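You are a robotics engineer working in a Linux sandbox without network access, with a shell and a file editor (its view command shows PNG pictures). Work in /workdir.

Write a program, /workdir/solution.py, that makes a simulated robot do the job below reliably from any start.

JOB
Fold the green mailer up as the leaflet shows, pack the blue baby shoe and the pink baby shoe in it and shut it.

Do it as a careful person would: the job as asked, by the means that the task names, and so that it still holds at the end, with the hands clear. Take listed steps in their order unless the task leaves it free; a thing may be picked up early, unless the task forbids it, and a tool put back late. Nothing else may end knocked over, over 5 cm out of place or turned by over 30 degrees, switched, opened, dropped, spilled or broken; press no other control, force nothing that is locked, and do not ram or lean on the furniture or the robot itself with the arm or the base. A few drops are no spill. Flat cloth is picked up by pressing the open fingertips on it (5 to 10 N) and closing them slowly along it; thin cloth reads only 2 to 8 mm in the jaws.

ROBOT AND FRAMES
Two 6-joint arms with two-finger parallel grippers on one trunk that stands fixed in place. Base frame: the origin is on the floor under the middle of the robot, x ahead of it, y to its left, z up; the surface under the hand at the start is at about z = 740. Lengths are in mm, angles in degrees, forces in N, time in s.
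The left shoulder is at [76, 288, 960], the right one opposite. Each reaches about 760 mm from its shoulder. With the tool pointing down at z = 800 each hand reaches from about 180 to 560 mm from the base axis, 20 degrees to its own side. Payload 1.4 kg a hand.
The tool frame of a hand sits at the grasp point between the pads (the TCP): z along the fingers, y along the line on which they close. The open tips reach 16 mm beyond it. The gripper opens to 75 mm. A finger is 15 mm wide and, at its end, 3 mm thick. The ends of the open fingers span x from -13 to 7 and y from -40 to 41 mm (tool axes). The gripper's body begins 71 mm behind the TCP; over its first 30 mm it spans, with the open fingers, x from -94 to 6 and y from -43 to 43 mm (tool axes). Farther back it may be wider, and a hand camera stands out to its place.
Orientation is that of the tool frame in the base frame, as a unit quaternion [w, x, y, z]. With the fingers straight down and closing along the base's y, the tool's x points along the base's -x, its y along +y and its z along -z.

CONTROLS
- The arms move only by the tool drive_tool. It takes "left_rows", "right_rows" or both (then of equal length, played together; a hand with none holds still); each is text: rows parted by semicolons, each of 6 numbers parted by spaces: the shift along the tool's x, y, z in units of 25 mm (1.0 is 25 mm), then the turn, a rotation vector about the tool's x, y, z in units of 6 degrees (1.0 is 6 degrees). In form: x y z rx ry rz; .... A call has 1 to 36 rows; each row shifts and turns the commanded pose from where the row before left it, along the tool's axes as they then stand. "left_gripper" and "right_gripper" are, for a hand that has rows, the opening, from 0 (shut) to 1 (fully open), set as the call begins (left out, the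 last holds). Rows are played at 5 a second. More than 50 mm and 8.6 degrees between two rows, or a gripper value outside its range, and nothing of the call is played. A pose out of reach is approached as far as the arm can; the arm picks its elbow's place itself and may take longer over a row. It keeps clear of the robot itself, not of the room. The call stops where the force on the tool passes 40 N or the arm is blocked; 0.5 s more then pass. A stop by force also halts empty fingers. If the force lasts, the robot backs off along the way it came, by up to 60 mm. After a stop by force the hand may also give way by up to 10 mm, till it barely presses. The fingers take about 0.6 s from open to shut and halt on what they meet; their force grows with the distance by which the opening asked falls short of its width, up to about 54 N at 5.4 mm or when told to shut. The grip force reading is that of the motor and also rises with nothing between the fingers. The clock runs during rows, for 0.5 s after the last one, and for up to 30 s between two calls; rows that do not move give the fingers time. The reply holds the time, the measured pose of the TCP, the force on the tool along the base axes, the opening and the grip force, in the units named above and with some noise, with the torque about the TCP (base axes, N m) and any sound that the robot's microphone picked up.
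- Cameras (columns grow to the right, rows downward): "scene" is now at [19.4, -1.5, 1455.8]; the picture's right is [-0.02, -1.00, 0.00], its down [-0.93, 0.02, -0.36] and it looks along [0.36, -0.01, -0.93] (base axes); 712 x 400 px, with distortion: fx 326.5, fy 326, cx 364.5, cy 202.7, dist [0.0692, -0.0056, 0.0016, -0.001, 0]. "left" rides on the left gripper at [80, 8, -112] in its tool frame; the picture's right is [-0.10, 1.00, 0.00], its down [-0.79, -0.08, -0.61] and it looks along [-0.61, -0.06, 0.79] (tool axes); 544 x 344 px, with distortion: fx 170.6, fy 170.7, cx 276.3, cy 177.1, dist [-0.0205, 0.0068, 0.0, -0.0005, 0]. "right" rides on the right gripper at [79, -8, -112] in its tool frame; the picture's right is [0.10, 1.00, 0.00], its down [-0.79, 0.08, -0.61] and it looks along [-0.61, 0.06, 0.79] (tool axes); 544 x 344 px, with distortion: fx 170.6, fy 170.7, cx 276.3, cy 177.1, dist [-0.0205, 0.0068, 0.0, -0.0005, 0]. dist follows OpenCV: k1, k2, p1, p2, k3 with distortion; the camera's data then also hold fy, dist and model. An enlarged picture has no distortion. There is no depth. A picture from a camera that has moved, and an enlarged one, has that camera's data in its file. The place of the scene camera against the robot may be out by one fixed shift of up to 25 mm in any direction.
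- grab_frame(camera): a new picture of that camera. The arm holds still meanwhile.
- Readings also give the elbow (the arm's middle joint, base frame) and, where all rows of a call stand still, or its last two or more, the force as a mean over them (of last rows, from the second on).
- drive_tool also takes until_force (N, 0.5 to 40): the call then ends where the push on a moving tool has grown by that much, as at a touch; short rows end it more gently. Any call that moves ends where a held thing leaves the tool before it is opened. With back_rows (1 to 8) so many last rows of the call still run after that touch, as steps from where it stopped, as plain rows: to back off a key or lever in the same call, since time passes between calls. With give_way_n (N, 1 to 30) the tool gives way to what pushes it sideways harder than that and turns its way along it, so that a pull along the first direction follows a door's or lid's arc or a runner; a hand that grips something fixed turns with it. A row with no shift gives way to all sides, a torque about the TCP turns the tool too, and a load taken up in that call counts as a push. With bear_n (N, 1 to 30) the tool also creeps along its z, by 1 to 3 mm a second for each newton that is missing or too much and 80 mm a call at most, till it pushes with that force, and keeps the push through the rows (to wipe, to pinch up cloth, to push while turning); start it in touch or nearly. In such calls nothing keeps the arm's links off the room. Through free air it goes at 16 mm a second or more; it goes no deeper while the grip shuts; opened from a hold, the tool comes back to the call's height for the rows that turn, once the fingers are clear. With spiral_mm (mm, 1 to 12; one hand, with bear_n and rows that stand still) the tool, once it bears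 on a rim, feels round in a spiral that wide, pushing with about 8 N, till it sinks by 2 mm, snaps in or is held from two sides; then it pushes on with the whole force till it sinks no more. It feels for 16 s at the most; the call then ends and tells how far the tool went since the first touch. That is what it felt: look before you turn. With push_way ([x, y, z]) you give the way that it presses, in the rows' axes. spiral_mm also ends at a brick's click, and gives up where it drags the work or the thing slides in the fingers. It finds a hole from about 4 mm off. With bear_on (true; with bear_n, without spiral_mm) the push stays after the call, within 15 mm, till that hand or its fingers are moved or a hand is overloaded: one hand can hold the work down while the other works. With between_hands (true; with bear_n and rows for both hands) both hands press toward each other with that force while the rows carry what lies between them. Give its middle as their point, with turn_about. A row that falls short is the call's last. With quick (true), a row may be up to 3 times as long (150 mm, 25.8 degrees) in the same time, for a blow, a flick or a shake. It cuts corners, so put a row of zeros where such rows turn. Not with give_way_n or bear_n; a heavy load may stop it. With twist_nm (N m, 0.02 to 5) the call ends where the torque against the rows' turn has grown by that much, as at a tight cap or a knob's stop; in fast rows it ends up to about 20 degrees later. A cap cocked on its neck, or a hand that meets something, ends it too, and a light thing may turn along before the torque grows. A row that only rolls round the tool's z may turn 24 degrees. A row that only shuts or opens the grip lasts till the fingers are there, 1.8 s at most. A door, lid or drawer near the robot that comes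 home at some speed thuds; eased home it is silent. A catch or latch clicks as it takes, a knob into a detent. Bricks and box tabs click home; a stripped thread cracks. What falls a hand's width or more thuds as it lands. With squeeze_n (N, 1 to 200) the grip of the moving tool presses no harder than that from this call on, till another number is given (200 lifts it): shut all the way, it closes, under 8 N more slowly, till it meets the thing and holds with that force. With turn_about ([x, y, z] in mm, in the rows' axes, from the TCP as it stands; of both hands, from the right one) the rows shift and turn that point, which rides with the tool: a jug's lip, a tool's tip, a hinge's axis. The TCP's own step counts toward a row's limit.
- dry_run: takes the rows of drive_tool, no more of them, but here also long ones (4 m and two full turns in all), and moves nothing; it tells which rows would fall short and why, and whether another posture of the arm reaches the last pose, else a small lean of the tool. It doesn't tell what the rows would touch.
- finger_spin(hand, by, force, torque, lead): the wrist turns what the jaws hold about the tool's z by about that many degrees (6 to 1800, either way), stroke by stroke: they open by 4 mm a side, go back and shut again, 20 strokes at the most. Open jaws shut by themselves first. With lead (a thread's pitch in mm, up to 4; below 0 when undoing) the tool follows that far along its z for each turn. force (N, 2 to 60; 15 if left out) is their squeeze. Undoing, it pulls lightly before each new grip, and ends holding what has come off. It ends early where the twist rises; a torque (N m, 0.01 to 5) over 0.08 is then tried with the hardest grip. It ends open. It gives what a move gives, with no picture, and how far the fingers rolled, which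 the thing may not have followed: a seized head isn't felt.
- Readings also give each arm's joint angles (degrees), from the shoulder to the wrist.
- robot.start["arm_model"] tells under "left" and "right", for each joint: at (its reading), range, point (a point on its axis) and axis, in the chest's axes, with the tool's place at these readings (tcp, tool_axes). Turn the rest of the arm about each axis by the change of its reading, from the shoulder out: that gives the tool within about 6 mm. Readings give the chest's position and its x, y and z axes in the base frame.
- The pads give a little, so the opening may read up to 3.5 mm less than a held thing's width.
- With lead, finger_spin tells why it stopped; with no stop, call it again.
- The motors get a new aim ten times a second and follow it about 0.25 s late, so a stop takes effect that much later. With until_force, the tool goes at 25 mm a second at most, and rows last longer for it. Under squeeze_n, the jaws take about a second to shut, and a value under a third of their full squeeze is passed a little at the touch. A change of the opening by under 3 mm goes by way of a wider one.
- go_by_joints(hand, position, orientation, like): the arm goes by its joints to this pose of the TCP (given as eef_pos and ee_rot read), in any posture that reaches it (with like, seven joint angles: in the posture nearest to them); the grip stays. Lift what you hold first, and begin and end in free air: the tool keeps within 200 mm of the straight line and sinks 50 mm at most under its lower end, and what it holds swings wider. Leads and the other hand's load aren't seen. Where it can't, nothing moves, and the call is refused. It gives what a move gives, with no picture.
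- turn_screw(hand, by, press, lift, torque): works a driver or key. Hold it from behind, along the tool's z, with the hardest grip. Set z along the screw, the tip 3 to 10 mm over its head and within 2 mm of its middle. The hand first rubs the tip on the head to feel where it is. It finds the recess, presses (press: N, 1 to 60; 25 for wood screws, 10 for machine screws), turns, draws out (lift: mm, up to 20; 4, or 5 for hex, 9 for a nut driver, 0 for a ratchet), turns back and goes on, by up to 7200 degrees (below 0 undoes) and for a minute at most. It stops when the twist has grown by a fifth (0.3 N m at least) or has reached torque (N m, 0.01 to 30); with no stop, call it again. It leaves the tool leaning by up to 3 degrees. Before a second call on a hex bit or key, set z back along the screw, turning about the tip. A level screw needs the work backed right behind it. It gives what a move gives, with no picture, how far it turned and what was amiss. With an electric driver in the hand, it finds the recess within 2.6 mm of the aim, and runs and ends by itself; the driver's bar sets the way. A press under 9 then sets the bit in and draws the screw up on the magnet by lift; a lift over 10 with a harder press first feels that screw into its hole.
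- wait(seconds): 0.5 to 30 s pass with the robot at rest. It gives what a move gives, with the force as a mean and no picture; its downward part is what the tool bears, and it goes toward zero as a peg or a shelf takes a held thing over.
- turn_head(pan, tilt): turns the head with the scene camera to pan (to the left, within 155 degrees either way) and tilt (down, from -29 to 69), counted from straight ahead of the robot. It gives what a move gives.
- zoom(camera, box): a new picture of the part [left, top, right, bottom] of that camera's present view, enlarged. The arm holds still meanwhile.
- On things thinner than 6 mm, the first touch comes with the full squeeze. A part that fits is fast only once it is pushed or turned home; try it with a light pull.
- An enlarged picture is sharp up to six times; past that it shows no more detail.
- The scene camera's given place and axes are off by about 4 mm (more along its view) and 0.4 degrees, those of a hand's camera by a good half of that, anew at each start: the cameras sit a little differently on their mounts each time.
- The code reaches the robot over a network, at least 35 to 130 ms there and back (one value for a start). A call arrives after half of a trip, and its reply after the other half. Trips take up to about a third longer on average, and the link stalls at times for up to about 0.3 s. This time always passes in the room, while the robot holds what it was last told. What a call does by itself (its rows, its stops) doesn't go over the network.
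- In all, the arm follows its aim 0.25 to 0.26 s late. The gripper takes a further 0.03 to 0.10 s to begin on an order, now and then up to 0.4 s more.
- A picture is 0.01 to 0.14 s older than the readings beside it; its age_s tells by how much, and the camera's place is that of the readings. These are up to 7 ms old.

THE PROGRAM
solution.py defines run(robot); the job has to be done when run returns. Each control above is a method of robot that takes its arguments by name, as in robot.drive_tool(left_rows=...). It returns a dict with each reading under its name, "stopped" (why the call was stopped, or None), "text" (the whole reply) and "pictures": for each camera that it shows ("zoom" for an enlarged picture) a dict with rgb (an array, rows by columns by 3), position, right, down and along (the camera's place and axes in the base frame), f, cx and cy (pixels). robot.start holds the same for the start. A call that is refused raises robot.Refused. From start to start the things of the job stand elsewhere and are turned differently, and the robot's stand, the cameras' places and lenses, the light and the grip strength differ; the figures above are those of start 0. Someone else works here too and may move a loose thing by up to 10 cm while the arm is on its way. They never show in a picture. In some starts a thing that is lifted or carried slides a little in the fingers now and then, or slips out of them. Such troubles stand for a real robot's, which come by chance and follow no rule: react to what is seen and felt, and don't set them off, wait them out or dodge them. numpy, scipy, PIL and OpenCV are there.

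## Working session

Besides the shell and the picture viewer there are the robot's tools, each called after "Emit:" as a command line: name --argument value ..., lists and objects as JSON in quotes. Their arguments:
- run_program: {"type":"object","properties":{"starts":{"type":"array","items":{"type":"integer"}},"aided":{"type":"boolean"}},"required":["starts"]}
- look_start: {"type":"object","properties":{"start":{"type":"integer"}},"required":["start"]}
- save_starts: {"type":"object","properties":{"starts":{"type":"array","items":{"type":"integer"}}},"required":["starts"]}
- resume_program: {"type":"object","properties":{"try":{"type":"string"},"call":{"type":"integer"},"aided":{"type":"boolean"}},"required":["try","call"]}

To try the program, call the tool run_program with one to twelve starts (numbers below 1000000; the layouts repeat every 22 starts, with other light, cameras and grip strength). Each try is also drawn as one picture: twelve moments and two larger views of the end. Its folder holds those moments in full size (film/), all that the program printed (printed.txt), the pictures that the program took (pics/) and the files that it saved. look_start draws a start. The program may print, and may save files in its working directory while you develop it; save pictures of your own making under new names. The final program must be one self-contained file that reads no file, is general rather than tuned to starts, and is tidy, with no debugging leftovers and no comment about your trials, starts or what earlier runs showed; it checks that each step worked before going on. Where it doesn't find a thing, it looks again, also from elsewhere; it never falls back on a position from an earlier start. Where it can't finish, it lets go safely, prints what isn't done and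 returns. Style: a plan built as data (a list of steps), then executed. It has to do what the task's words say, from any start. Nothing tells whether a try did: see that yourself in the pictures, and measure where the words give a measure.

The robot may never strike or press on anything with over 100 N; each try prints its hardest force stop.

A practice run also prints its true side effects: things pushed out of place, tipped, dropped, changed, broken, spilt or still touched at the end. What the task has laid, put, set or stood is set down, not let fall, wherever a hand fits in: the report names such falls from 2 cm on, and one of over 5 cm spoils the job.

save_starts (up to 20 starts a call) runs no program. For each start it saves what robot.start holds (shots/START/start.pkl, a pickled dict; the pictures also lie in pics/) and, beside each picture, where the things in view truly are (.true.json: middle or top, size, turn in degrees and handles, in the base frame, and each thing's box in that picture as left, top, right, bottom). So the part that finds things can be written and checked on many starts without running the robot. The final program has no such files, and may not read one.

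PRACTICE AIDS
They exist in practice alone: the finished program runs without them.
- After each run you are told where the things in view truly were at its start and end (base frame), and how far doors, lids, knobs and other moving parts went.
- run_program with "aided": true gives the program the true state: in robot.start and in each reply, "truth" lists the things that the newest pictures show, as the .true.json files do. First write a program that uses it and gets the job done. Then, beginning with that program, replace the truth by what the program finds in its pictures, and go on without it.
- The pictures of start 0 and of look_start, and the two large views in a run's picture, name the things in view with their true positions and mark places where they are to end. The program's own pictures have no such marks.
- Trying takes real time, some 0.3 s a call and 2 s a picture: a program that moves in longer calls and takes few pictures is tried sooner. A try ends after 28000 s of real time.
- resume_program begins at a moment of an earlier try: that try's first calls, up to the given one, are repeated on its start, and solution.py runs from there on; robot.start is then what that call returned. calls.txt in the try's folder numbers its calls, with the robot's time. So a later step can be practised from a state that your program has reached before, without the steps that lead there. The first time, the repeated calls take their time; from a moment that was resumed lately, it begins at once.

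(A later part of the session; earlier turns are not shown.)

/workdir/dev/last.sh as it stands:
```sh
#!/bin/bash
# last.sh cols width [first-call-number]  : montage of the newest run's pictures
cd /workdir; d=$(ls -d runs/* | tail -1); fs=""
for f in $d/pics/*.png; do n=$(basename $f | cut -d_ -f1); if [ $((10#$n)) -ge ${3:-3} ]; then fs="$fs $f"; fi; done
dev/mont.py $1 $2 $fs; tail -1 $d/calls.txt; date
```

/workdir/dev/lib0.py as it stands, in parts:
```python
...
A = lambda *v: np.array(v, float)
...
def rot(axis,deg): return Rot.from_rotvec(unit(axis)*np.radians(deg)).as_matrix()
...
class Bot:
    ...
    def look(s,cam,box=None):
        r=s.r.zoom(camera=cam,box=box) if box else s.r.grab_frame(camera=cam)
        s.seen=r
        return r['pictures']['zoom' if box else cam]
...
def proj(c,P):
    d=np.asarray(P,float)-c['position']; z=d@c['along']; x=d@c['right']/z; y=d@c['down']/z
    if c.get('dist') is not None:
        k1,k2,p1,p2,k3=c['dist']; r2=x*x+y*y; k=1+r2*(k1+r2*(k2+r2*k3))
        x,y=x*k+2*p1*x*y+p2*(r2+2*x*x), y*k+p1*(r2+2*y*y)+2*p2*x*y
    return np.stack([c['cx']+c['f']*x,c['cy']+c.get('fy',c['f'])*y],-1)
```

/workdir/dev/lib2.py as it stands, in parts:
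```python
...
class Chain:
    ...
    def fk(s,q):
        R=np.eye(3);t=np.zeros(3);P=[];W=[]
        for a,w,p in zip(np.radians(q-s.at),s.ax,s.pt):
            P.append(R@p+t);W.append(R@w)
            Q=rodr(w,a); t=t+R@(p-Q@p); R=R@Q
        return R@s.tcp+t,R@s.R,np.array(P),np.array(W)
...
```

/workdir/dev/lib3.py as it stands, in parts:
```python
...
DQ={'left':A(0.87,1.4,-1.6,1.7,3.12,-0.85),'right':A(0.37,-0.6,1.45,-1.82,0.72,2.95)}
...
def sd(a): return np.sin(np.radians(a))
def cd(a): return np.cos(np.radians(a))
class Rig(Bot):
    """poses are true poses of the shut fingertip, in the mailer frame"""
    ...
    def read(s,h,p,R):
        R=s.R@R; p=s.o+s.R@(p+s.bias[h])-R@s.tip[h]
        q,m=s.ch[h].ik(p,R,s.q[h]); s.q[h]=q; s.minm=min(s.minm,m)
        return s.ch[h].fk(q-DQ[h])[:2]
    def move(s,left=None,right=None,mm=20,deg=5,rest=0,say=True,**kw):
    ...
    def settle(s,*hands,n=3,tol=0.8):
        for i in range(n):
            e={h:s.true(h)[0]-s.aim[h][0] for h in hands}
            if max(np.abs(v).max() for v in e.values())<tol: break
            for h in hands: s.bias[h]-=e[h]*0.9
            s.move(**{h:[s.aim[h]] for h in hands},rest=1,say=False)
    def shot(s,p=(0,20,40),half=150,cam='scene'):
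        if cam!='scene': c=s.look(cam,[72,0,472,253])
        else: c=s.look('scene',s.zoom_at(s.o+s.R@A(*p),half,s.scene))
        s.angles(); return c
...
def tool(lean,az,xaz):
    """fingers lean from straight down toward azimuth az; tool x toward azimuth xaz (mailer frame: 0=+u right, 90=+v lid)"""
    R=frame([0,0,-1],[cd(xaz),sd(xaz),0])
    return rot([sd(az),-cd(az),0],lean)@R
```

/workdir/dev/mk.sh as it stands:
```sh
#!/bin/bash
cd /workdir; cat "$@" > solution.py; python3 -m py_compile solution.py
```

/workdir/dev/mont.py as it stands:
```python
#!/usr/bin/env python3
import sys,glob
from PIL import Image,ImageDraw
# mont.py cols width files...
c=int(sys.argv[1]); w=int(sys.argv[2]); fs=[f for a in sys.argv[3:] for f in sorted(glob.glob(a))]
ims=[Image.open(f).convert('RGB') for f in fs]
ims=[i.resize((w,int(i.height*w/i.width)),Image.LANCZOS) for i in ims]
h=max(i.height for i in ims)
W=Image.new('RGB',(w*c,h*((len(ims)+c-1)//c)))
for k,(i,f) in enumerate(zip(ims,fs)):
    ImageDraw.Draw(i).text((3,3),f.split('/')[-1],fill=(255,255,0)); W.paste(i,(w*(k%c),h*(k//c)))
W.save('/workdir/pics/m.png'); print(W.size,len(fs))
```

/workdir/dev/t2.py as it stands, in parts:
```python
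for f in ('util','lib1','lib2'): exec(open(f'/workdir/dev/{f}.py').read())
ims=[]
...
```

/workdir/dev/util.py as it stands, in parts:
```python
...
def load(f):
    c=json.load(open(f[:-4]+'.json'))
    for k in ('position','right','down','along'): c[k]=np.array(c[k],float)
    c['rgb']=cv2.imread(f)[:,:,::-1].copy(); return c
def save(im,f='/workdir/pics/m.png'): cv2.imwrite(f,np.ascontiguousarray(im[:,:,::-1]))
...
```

Emit:
run_program --starts '[12]' --aided true

```text
start 12: the program ran to its end; ended at 69 s after 56 calls; force stops 0; side effects: shoe mailer is still touched; picture: runs/008_start12/film.png
truly, at the start (base frame, mm): green mailer middle [386.0, -37.0, 741.0], turned -80.0 degrees; blue baby shoe middle [400.0, 349.0, 768.0], turned -22.0 degrees; green mailer inside top [390.0, -37.0, 743.0], turned -80.0 degrees; pink baby shoe middle [468.0, -381.0, 768.0], turned -26.0 degrees; green mailer right front ear middle [309.0, -167.0, 741.0], turned to -0.0 degrees (shut 90.0, open 0.0); green mailer left wall top middle [356.0, 125.0, 741.0], turned to 0.0 degrees (shut 90.0, open 0.0); green mailer left inner wall middle [349.0, 163.0, 741.0], turned to 0.0 degrees (shut 90.0, open 0.0); green mailer left outer wall middle [363.0, 86.0, 741.0], turned to -0.0 degrees (shut 90.0, open 0.0); green mailer left front ear middle [268.0, 57.0, 741.0], turned to -0.0 degrees (shut 90.0, open 0.0); green mailer front wall middle [288.0, -55.0, 741.0], turned to 0.0 degrees (shut 90.0, open 0.0); green mailer right outer wall middle [409.0, -160.0, 741.0], turned to 0.0 degrees (shut 90.0, open 0.0); green mailer right wall top middle [416.0, -199.0, 741.0], turned to 0.0 degrees (shut 90.0, open 0.0); green mailer right inner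 wall middle [423.0, -238.0, 741.0], turned to 0.0 degrees (shut 90.0, open 0.0); green mailer left back ear middle [463.0, 93.0, 741.0], turned to 0.0 degrees (shut 90.0, open 0.0); green mailer right back ear middle [504.0, -131.0, 741.0], turned to 0.0 degrees (shut 90.0, open 0.0); green mailer back wall middle [485.0, -19.0, 741.0], turned to -0.0 degrees (shut 90.0, open 0.0)
truly, at the end (base frame, mm): green mailer middle [386.0, -37.0, 741.0], turned -80.0 degrees; blue baby shoe middle [400.0, 349.0, 768.0], turned -22.0 degrees; green mailer inside top [390.0, -36.0, 743.0], turned -80.0 degrees; pink baby shoe middle [468.0, -381.0, 768.0], turned -26.0 degrees; green mailer left inner wall middle [349.0, 164.0, 743.0], turned to 1.2 degrees (shut 90.0, open 0.0); green mailer right outer wall middle [409.0, -160.0, 742.0], turned to 0.0 degrees (shut 90.0, open 0.0); green mailer left wall top middle [356.0, 125.0, 742.0], turned to 1.1 degrees (shut 90.0, open 0.0); green mailer front wall middle [288.0, -55.0, 741.0], turned to 0.0 degrees (shut 90.0, open 0.0); green mailer back wall middle [485.0, -19.0, 741.0], turned to 0.0 degrees (shut 90.0, open 0.0); green mailer right front ear middle [309.0, -167.0, 742.0], turned to 0.0 degrees (shut 90.0, open 0.0); green mailer left outer wall middle [364.0, 86.0, 741.0], turned to -0.0 degrees (shut 90.0, open 0.0); green mailer right back ear middle [504.0, -131.0, 741.0], turned to 0.0 degrees (shut 90.0, open 0.0); green mailer right wall top middle [416.0, -199.0, 742.0], turned to -0.0 degrees (shut 90.0, open 0.0); green mailer right inner wall middle [423.0, -238.0, 742.0], turned to -0.0 degrees (shut 90.0, open 0.0); green mailer left front ear middle [268.0, 57.0, 742.0], turned to 0.0 degrees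 (shut 90.0, open 0.0); green mailer left back ear middle [463.0, 93.0, 742.0], turned to 0.0 degrees (shut 90.0, open 0.0)
truly, parts that move: green mailer right front ear turns from 90 (shut) to 0 (open) degrees: -0 at the start, -0 to -0 on the way, 0 at the end; green mailer left wall top turns from 90 (shut) to 0 (open) degrees: 0 at the start, 0 to 2 on the way, 1.1 at the end; green mailer left inner wall turns from 90 (shut) to 0 (open) degrees: 0 at the start, 0 to 1.8 on the way, 1.2 at the end; green mailer left outer wall turns from 90 (shut) to 0 (open) degrees: -0 at the start, -0 to 3.4 on the way, -0 at the end; green mailer left front ear turns from 90 (shut) to 0 (open) degrees: -0 at the start, -0 to -0 on the way, 0 at the end; green mailer front wall turns from 90 (shut) to 0 (open) degrees: 0 at the start, 0 to 0 on the way, 0 at the end; green mailer right outer wall turns from 90 (shut) to 0 (open) degrees: 0 at the start, 0 to 0 on the way, 0 at the end; green mailer right wall top turns from 90 (shut) to 0 (open) degrees: 0 at the start, 0 to 0 on the way, -0 at the end
t8 r aim [30.  0. -6.] err [ 0.1 -1.8  6.5] F [ 4.  -1.2 17.1] w 0.0
-- 0 14
t15 l aim [-246.    0.   -2.] err [ 0.5  0.2 -0.7] F [-1.2 -0.3  1.8] w 0.1
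t16 l aim [-233.    0.   -1.] err [-8.2 -1.7 -1.7] F [-4.8  1.1  6.4] w 0.1
t19 l aim [-231.    0.   15.] err [-9.5 -1.2 -4.3] F [-4.2  0.9 -2.3] w 0.1
    liwall=1 lowall=2 lwtop=2 ([386.0, -37.0, 741.0], -80.0, 0)
-- 30 10
t26 l aim [-246.    0.   -2.] err [0.9 1.  0.7] F [-0.4  0.2  2.3] w 29.9
t28 l aim [-233.    0.   -1.] err [-7.  -1.2 -2. ] F [-3.6 -2.9  5.1] w 30.5
t31 l aim [-231.    0.   15.] err [-6.8 -0.6 -5.7] F [-2.9  1.1 -0.9] w 30.5
    liwall=1 lowall=3 lwtop=1 ([386.0, -37.0, 741.0], -80.0, 0)
-- 30 20
t39 l aim [-246.    0.   -2.] err [-0.1 -1.   3.2] F [-0.5  0.8  2. ] w 29.9
t41 l aim [-233.    0.   -1.] err [-6.3 -1.5  0.8] F [-4.  -2.3  0.5] w 30.2
t43 l aim [-231.    0.   15.] err [-7.8 -1.  -2.4] F [-2.6 -0.  -2.1] w 30.3
    liwall=1 lowall=3 lwtop=2 ([386.0, -37.0, 741.0], -80.0, 0)
-- 30 35
t51 l aim [-246.    0.   -2.] err [-0.5 -1.1  2. ] F [ 0.1 -0.1  1.6] w 30.1
t53 l aim [-233.    0.   -1.] err [-7.  -2.7 -1. ] F [-8.7  1.6  8.5] w 30.4
t56 l aim [-231.    0.   15.] err [-9.  -2.2 -6.8] F [-3.9  0.1 -2.1] w 30.5
    liwall=1 lowall=1 lwtop=1 ([386.0, -37.0, 741.0], -80.0, 0)
-- 30 50
t64 l aim [-246.    0.   -2.] err [-0.3 -2.6  1.2] F [0.5 0.9 0.4] w 30.3
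t65 l aim [-233.    0.   -1.] err [-7.4 -3.5 -1.5] F [-15.9   0.7   9.8] w 30.1
t68 l aim [-231.    0.   15.] err [ -9.5  -2.3 -10.5] F [-9.6 -0.9 -2.2] w 30.7
    liwall=1 lowall=1 lwtop=1 ([386.0, -37.0, 741.0], -80.0, 0)
```

```bash
cd /workdir; dev/last.sh 3 500
```

```text
(1500, 636) 5
56 69.0 s drive_tool
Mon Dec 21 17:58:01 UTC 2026
```

View /workdir/pics/m.png

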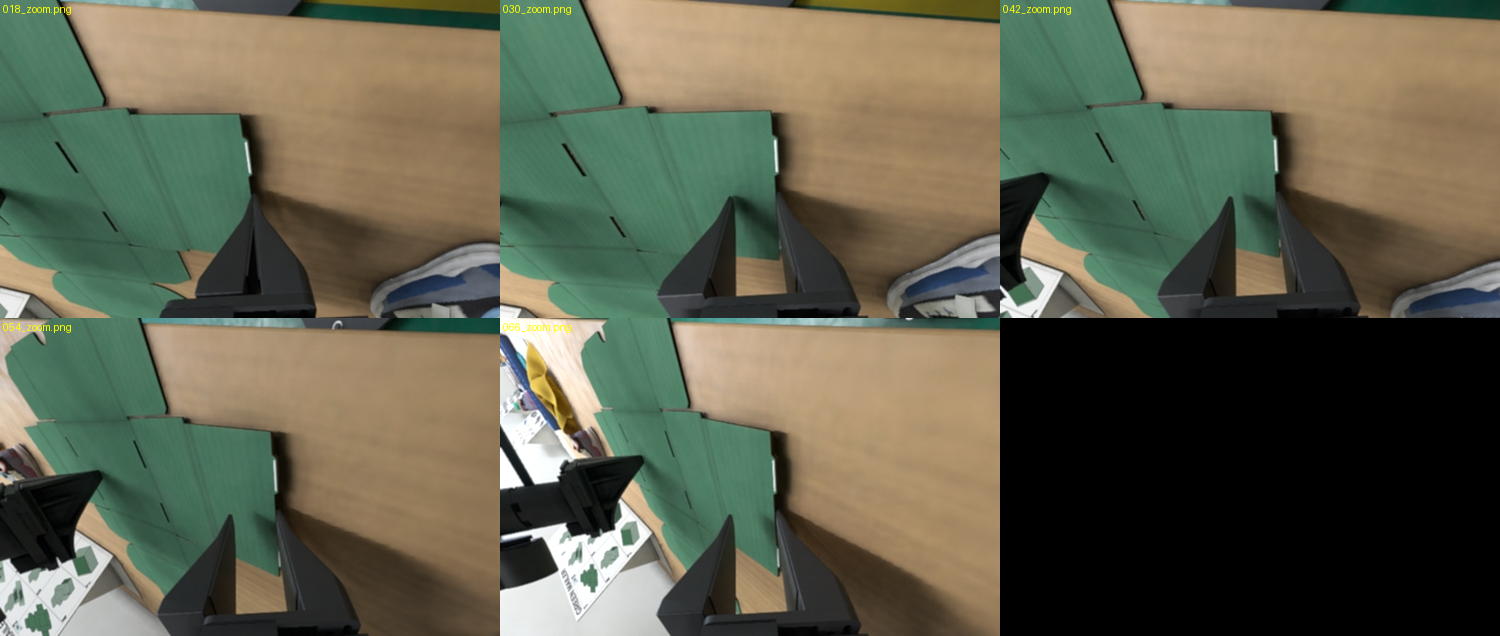

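```bash
cd /workdir; cat > dev/e.py <<'E'
def run(robot):
    b=Rig(robot,(386,-37),-80)
    robot.turn_head(pan=0,tilt=60); b.scene=b.look('scene')
    RH=tool(25,150,-120)
    b.move(right=[((30,35,60),RH)],left=[((-40,-150,60),tool(18,90,180))],lg=0,rg=0,say=False)
    b.move(right=[(30,35,10)],left=[(-40,-148,6)],rest=2,say=False); b.settle('right','left')
    b.move(right=[(30,35,-4)],left=[(-40,-148,-2)],rest=2)
    b.move(left=[(-40,-132,-1)],rest=1,mm=4)
    arc=lambda a,r,off=0:(-40,-63.7-r*cd(a)-off*sd(a),1.3+r*sd(a)-off*cd(a))
    b.move(left=[arc(a,68) for a in range(3,46,3)],mm=4,rest=1)
    b.shot((0,-60,20),110)
    b.move(left=[arc(45,100),(arc(10,105),tool(45,90,180))],rest=1); b.shot((0,-60,20),110)
    a0=10
    for a1 in (70,90,110,130):
        b.move(left=[arc(a0,50,3)]+[arc(a,50,3) for a in range(a0,a1+1,10)],rest=1,mm=8); b.shot((0,-60,20),110)
        b.move(left=[arc(a,50,3) for a in range(a1,a0-1,-10)],rest=1,say=False); b.shot((0,-60,20),110)
E
dev/mk.sh dev/lib0.py dev/lib2.py dev/lib3.py dev/e.py
```

```text
(no output)
```

Emit:
run_program --starts '[12]' --aided true

```text
start 12: the program ran to its end; ended at 51 s after 29 calls; force stops 0; side effects: shoe mailer back is still touched; picture: runs/009_start12/film.png
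truly, at the start (base frame, mm): green mailer middle [386.0, -37.0, 741.0], turned -80.0 degrees; blue baby shoe middle [400.0, 349.0, 768.0], turned -22.0 degrees; green mailer inside top [390.0, -37.0, 743.0], turned -80.0 degrees; pink baby shoe middle [468.0, -381.0, 768.0], turned -26.0 degrees; green mailer right front ear middle [309.0, -167.0, 741.0], turned to -0.0 degrees (shut 90.0, open 0.0); green mailer left wall top middle [356.0, 125.0, 741.0], turned to 0.0 degrees (shut 90.0, open 0.0); green mailer left inner wall middle [349.0, 163.0, 741.0], turned to 0.0 degrees (shut 90.0, open 0.0); green mailer left outer wall middle [363.0, 86.0, 741.0], turned to -0.0 degrees (shut 90.0, open 0.0); green mailer left front ear middle [268.0, 57.0, 741.0], turned to -0.0 degrees (shut 90.0, open 0.0); green mailer front wall middle [288.0, -55.0, 741.0], turned to 0.0 degrees (shut 90.0, open 0.0); green mailer right outer wall middle [409.0, -160.0, 741.0], turned to 0.0 degrees (shut 90.0, open 0.0); green mailer right wall top middle [416.0, -199.0, 741.0], turned to 0.0 degrees (shut 90.0, open 0.0); green mailer right inner wall middle [423.0, -238.0, 741.0], turned to 0.0 degrees (shut 90.0, open 0.0); green mailer left back ear middle [463.0, 93.0, 741.0], turned to 0.0 degrees (shut 90.0, open 0.0); green mailer right back ear middle [504.0, -131.0, 741.0], turned to 0.0 degrees (shut 90.0, open 0.0); green mailer back wall middle [485.0, -19.0, 741.0], turned to -0.0 degrees (shut 90.0, open 0.0)
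truly, at the end (base frame, mm): green mailer middle [357.0, -17.0, 741.0], turned -83.0 degrees; blue baby shoe middle [400.0, 349.0, 768.0], turned -22.0 degrees; green mailer inside top [361.0, -17.0, 743.0], turned -83.0 degrees; pink baby shoe middle [468.0, -381.0, 768.0], turned -26.0 degrees; green mailer front wall middle [258.0, -30.0, 742.0], turned to 0.8 degrees (shut 90.0, open 0.0); green mailer back wall middle [457.0, -4.0, 741.0], turned to 0.0 degrees (shut 90.0, open 0.0); green mailer right back ear middle [470.0, -118.0, 742.0], turned to 0.0 degrees (shut 90.0, open 0.0); green mailer left front ear middle [245.0, 83.0, 742.0], turned to -0.0 degrees (shut 90.0, open 0.0); green mailer right outer wall middle [373.0, -141.0, 742.0], turned to 0.0 degrees (shut 90.0, open 0.0); green mailer right lid wing middle [569.0, -96.0, 742.0], turned to 0.0 degrees (shut 90.0, open 0.0); green mailer lid middle [555.0, 8.0, 742.0], turned to 0.0 degrees (shut 90.0, open 0.0); green mailer right wall top middle [378.0, -181.0, 742.0], turned to 0.0 degrees (shut 90.0, open 0.0); green mailer left outer wall middle [342.0, 107.0, 742.0], turned to 0.0 degrees (shut 90.0, open 0.0); green mailer right front ear middle [273.0, -143.0, 742.0], turned to -0.0 degrees (shut 90.0, open 0.0); green mailer right inner wall middle [383.0, -220.0, 742.0], turned to 0.0 degrees (shut 90.0, open 0.0); green mailer left wall top middle [337.0, 146.0, 742.0], turned to 0.0 degrees (shut 90.0, open 0.0)
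truly, parts that move: green mailer right front ear turns from 90 (shut) to 0 (open) degrees: -0 at the start, -0 to -0 on the way, -0 at the end; green mailer left wall top turns from 90 (shut) to 0 (open) degrees: 0 at the start, 0 to 0 on the way, 0 at the end; green mailer left inner wall turns from 90 (shut) to 0 (open) degrees: 0 at the start, 0 to 0 on the way, -0 at the end; green mailer left outer wall turns from 90 (shut) to 0 (open) degrees: -0 at the start, -0 to -0 on the way, 0 at the end; green mailer left front ear turns from 90 (shut) to 0 (open) degrees: -0 at the start, -0 to -0 on the way, -0 at the end; green mailer front wall turns from 90 (shut) to 0 (open) degrees: 0 at the start, 0 to 0.9 on the way, 0.8 at the end; green mailer right outer wall turns from 90 (shut) to 0 (open) degrees: 0 at the start, 0 to 0 on the way, 0 at the end; green mailer right wall top turns from 90 (shut) to 0 (open) degrees: 0 at the start, 0 to 0 on the way, 0 at the end
["left hand out of reach, approached as far as the arm can: row 15 (row 15: the arm would meet the robot's body; short by 5.0 mm and 2.0 degrees)"]
t11 l aim [ -40. -148.   -2.] err [ 0.3 -0.4  0.5] F [0.6 0.4 2.1] w 0.1
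t11 r aim [30. 35. -4.] err [ 0.2 -1.2  4.9] F [ 2.3 -1.1  9.8] w 0.0
t13 l aim [ -40. -132.   -1.] err [-3.4 -8.5 -1.7] F [ 0.4 -4.5  2.7] w 0.1
t17 l aim [ -40.  -111.8   49.4] err [-4.  -1.2 -4.4] F [ 2.7  0.2 -0.8] w 0.1
    fwall=0 ([389.0, -35.0, 741.0], -80.0, 0)
["left hand out of reach, approached as far as the arm can: row 5 (row 5: the arm would meet the robot's body; short by 10.0 mm and 4.0 degrees)"]
t18 l aim [ -40.  -167.1   19.5] err [-1.4 19.4 34.7] F [-1.2  0.5  1.8] w 0.1
    fwall=0 ([389.0, -35.0, 741.0], -80.0, 0)
t23 l aim [-40.  -83.6  47.3] err [-23.    6.7  -4.1] F [ 1.7 -8.3 -7.2] w 0.1
    fwall=0 ([390.0, -34.0, 741.0], -80.0, 0)
    fwall=0 ([390.0, -34.0, 741.0], -80.0, 0)
t30 l aim [-40.  -66.7  51.3] err [-20.9   4.9  -5. ] F [ -3.6 -13.5  -1.4] w 0.1
    fwall=0 ([393.0, -33.0, 741.0], -80.0, 0)
    fwall=0 ([388.0, -32.0, 741.0], -81.0, 0)
t38 l aim [-40.  -49.4  49.3] err [-23.4  -1.9 -10. ] F [ -2.9 -15.6   3.2] w 0.1
    fwall=0 ([389.0, -31.0, 741.0], -81.0, 0)
    fwall=0 ([378.0, -27.0, 741.0], -81.0, 0)
t48 l aim [-40.  -33.9  41.5] err [-23.4  -5.8 -12.5] F [ -4.4 -19.8   8.6] w 0.1
    fwall=0 ([379.0, -26.0, 742.0], -81.0, 0)
    fwall=0 ([357.0, -17.0, 741.0], -83.0, 0)
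```

```bash
cd /workdir; dev/last.sh 4 400
```

```text
(1600, 669) 10
29 51.1 s zoom
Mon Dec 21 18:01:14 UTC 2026
```

View /workdir/pics/m.png

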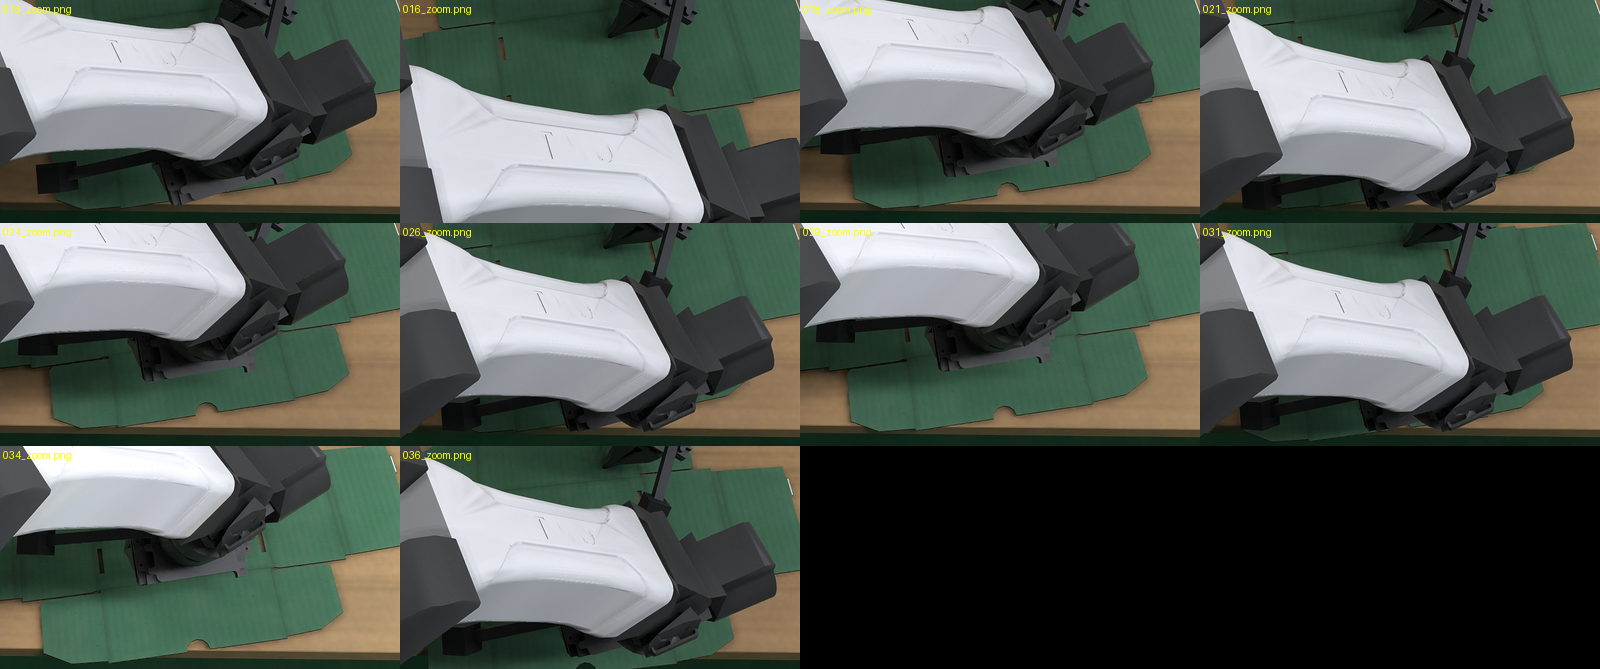

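```bash
cd /workdir; cat > dev/geo.py <<'E'
from scipy.spatial import ConvexHull
def boxp(x0,x1,y0,y1,z0,z1): return np.array([[x,y,z] for x in (x0,x1) for y in (y0,y1) for z in (z0,z1)],float)
def cyl(c,r,z0,z1,n=10): return np.array([[c[0]+r*np.cos(a),c[1]+r*np.sin(a),z] for a in np.arange(n)*2*np.pi/n for z in (z0,z1)])
def hand_parts(w,h):
    P={}
    for s,n in ((1,'f+'),(-1,'f-')):
        prof=[(16,-7,5,2.5),(-8,-28,6,8),(-56,-70,6,27),(-68,-78,6,27)]
        for k,(a,b) in enumerate(zip(prof,prof[1:])):
            P[n+str(k)]=np.array([[x,s*(w/2+y),z] for z,x0,x1,t in (a,b) for x in (x0,x1) for y in (0,t)],float)
    P['body']=boxp(-94,6,-max(43,w/2+27),max(43,w/2+27),-80,-68)
    P['body2']=boxp(-88,0,-43,43,-101,-80)
    P['motor']=cyl((-44,0),30,-185,-101)
    y=8 if h=='left' else -8
    Rc=rot([0,1,0],-37.7)
    P['cam']=boxp(-14,14,-14,14,-26,2)@Rc.T+A(80,y,-112)
    P['stalk']=np.r_[boxp(-16,-15,-4,4,-137,-127),boxp(80,81,y-4,y+4,-127,-117)]
    return P
def edges(pts):
    H=ConvexHull(pts,qhull_options='QJ'); E=set()
    for i,(s,nb) in enumerate(zip(H.simplices,H.neighbors)):
        for k in range(3):
            if H.equations[i,:3]@H.equations[nb[k],:3]<0.999: E.add(tuple(sorted(np.delete(s,k))))
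    return E
E
cat > dev/t1.py <<'E'
for f in ('util','lib1','lib2','lib3','geo'): exec(open(f'/workdir/dev/{f}.py').read())
st=pickle.load(open('shots/12/start.pkl','rb')); ch=Chain(st,'left'); ims=[]
for n,q,w in ((14,[9,16,134,-11,24,116],75),(17,[10,15,121,-2,24,43],75),(18,[10,15,121,-2,24,43],75),(24,[9.1,15.3,133,-10.8,23.7,117],0)):
    c=load('runs/004_start12/pics/%03d_zoom.png'%n); p,R,P,W=ch.fk(np.array(q)+DQ['left']); im=c['rgb'].copy()
    for k,v in hand_parts(w,'left').items():
        u=proj(c,p+v@R.T)
        for a,b in edges(v): cv2.line(im,tuple(u[a].astype(int)),tuple(u[b].astype(int)),(255,255,0),1)
    ims.append(im)
save(np.vstack([np.hstack(ims[:2]),np.hstack(ims[2:])]))
E
python3 dev/t1.py
```

```text
(no output)
```

View /workdir/pics/m.png

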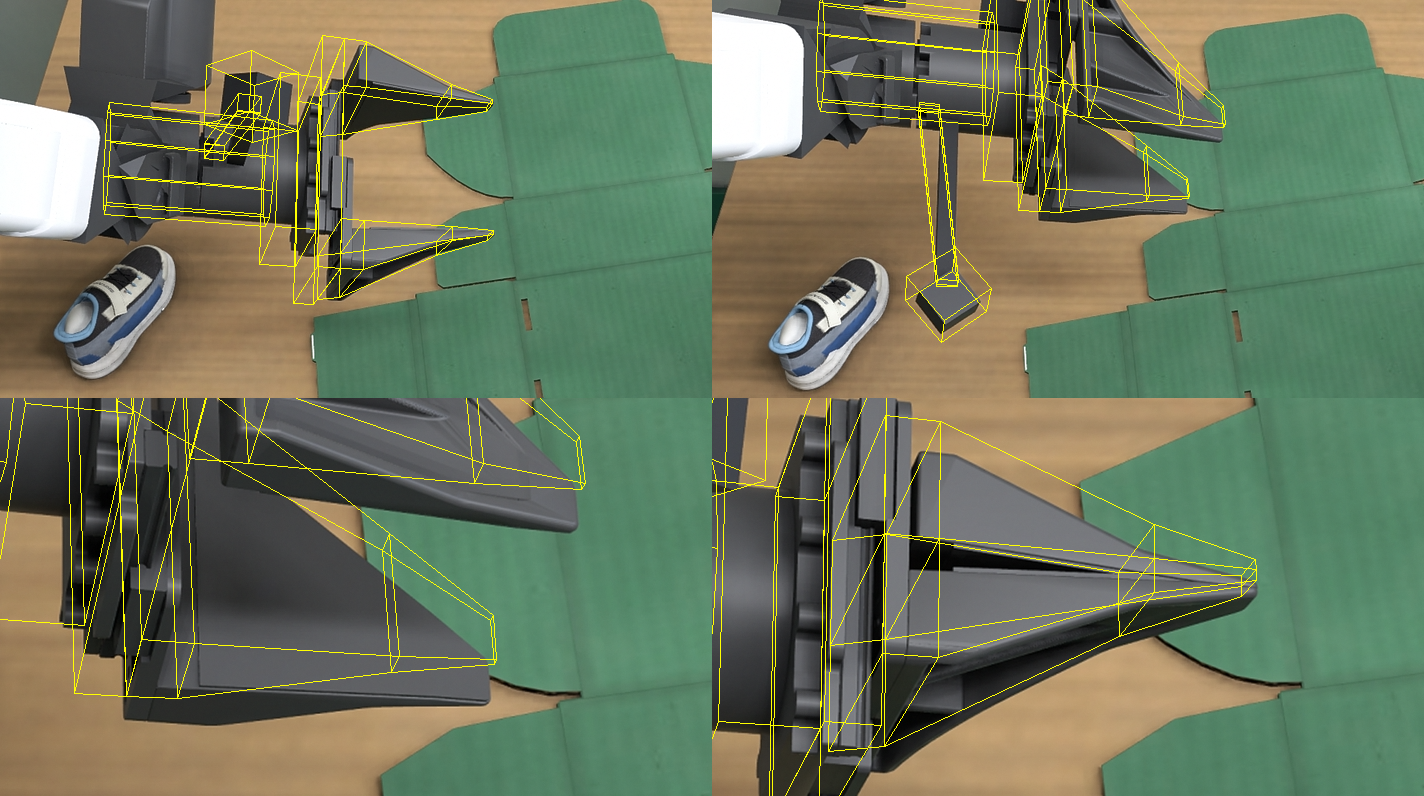

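```bash
cd /workdir; cat > dev/e.py <<'E'
import os
def run(robot):
    print(os.getcwd())
    V=int(os.getcwd().split('start')[-1])//22 if 'start' in os.getcwd() else int(abs(robot.start['pictures']['scene']['f'])*10)%3
    b=Rig(robot,(386,-37),-80)
    robot.turn_head(pan=0,tilt=60); b.scene=b.look('scene')
    if V%3==0:
        hold,h='left','right'; hp=A(-50,35,0); HR=tool(20,0,-110); R=tool(15,90,0); L=72.3; c=A(40,-63.7,1.3); d=A(0,-1,0); r=62
    elif V%3==1:
        hold,h='right','left'; hp=A(50,0,0); HR=tool(25,170,-70); R=tool(30,0,-90); L=149; c=A(-87.6,0,1.3); d=A(-1,0,0); r=60
    else:
        hold,h='right','left'; hp=A(20,80,0); HR=tool(25,150,-70); R=tool(20,0,-90); L=59.3; c=A(-84.2,95,1.3); d=A(-1,0,0); r=50
    arc=lambda a,r,off=3:c+(r*cd(a)+off*sd(a))*d+(r*sd(a)-off*cd(a))*Z
    e=c*[1,1,0]+d*L
    b.move(**{hold:[(hp+60*Z,HR)],h:[(e+12*d+60*Z,R)]},lg=0,rg=0,say=False)
    b.move(**{hold:[hp+10*Z],h:[e+10*d+6*Z]},rest=2,say=False); b.settle('right','left')
    b.move(**{hold:[hp-8*Z],h:[e+10*d-2*Z]},rest=2)
    b.move(**{h:[e-5*d-Z]},rest=1,mm=4)
    b.move(**{h:[arc(a,L-5,0) for a in range(3,46,3)]},mm=4,rest=1)
    b.shot(cam=h)
    b.move(**{h:[arc(45,L+25),arc(25,L+25),arc(6,L+15)]},rest=1,say=False); b.shot(cam=h)
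    a0=10
    if V%3==1: b.move(**{h:[(arc(6,L+15),tool(55,0,-90))]},say=False)
    for a1 in (70,90,110,130):
        b.move(**{h:[arc(a,r) for a in range(a0,a1+1,10)]},rest=1,mm=10); b.shot(cam=h)
        b.move(**{h:[arc(a,r+15) for a in range(a1-30,a0-1,-15)]},rest=1,say=False); b.shot(cam=h)
    robot.wait(seconds=10); b.shot(cam=h)
E
dev/mk.sh dev/lib0.py dev/lib2.py dev/lib3.py dev/e.py
```

```text
(no output)
```

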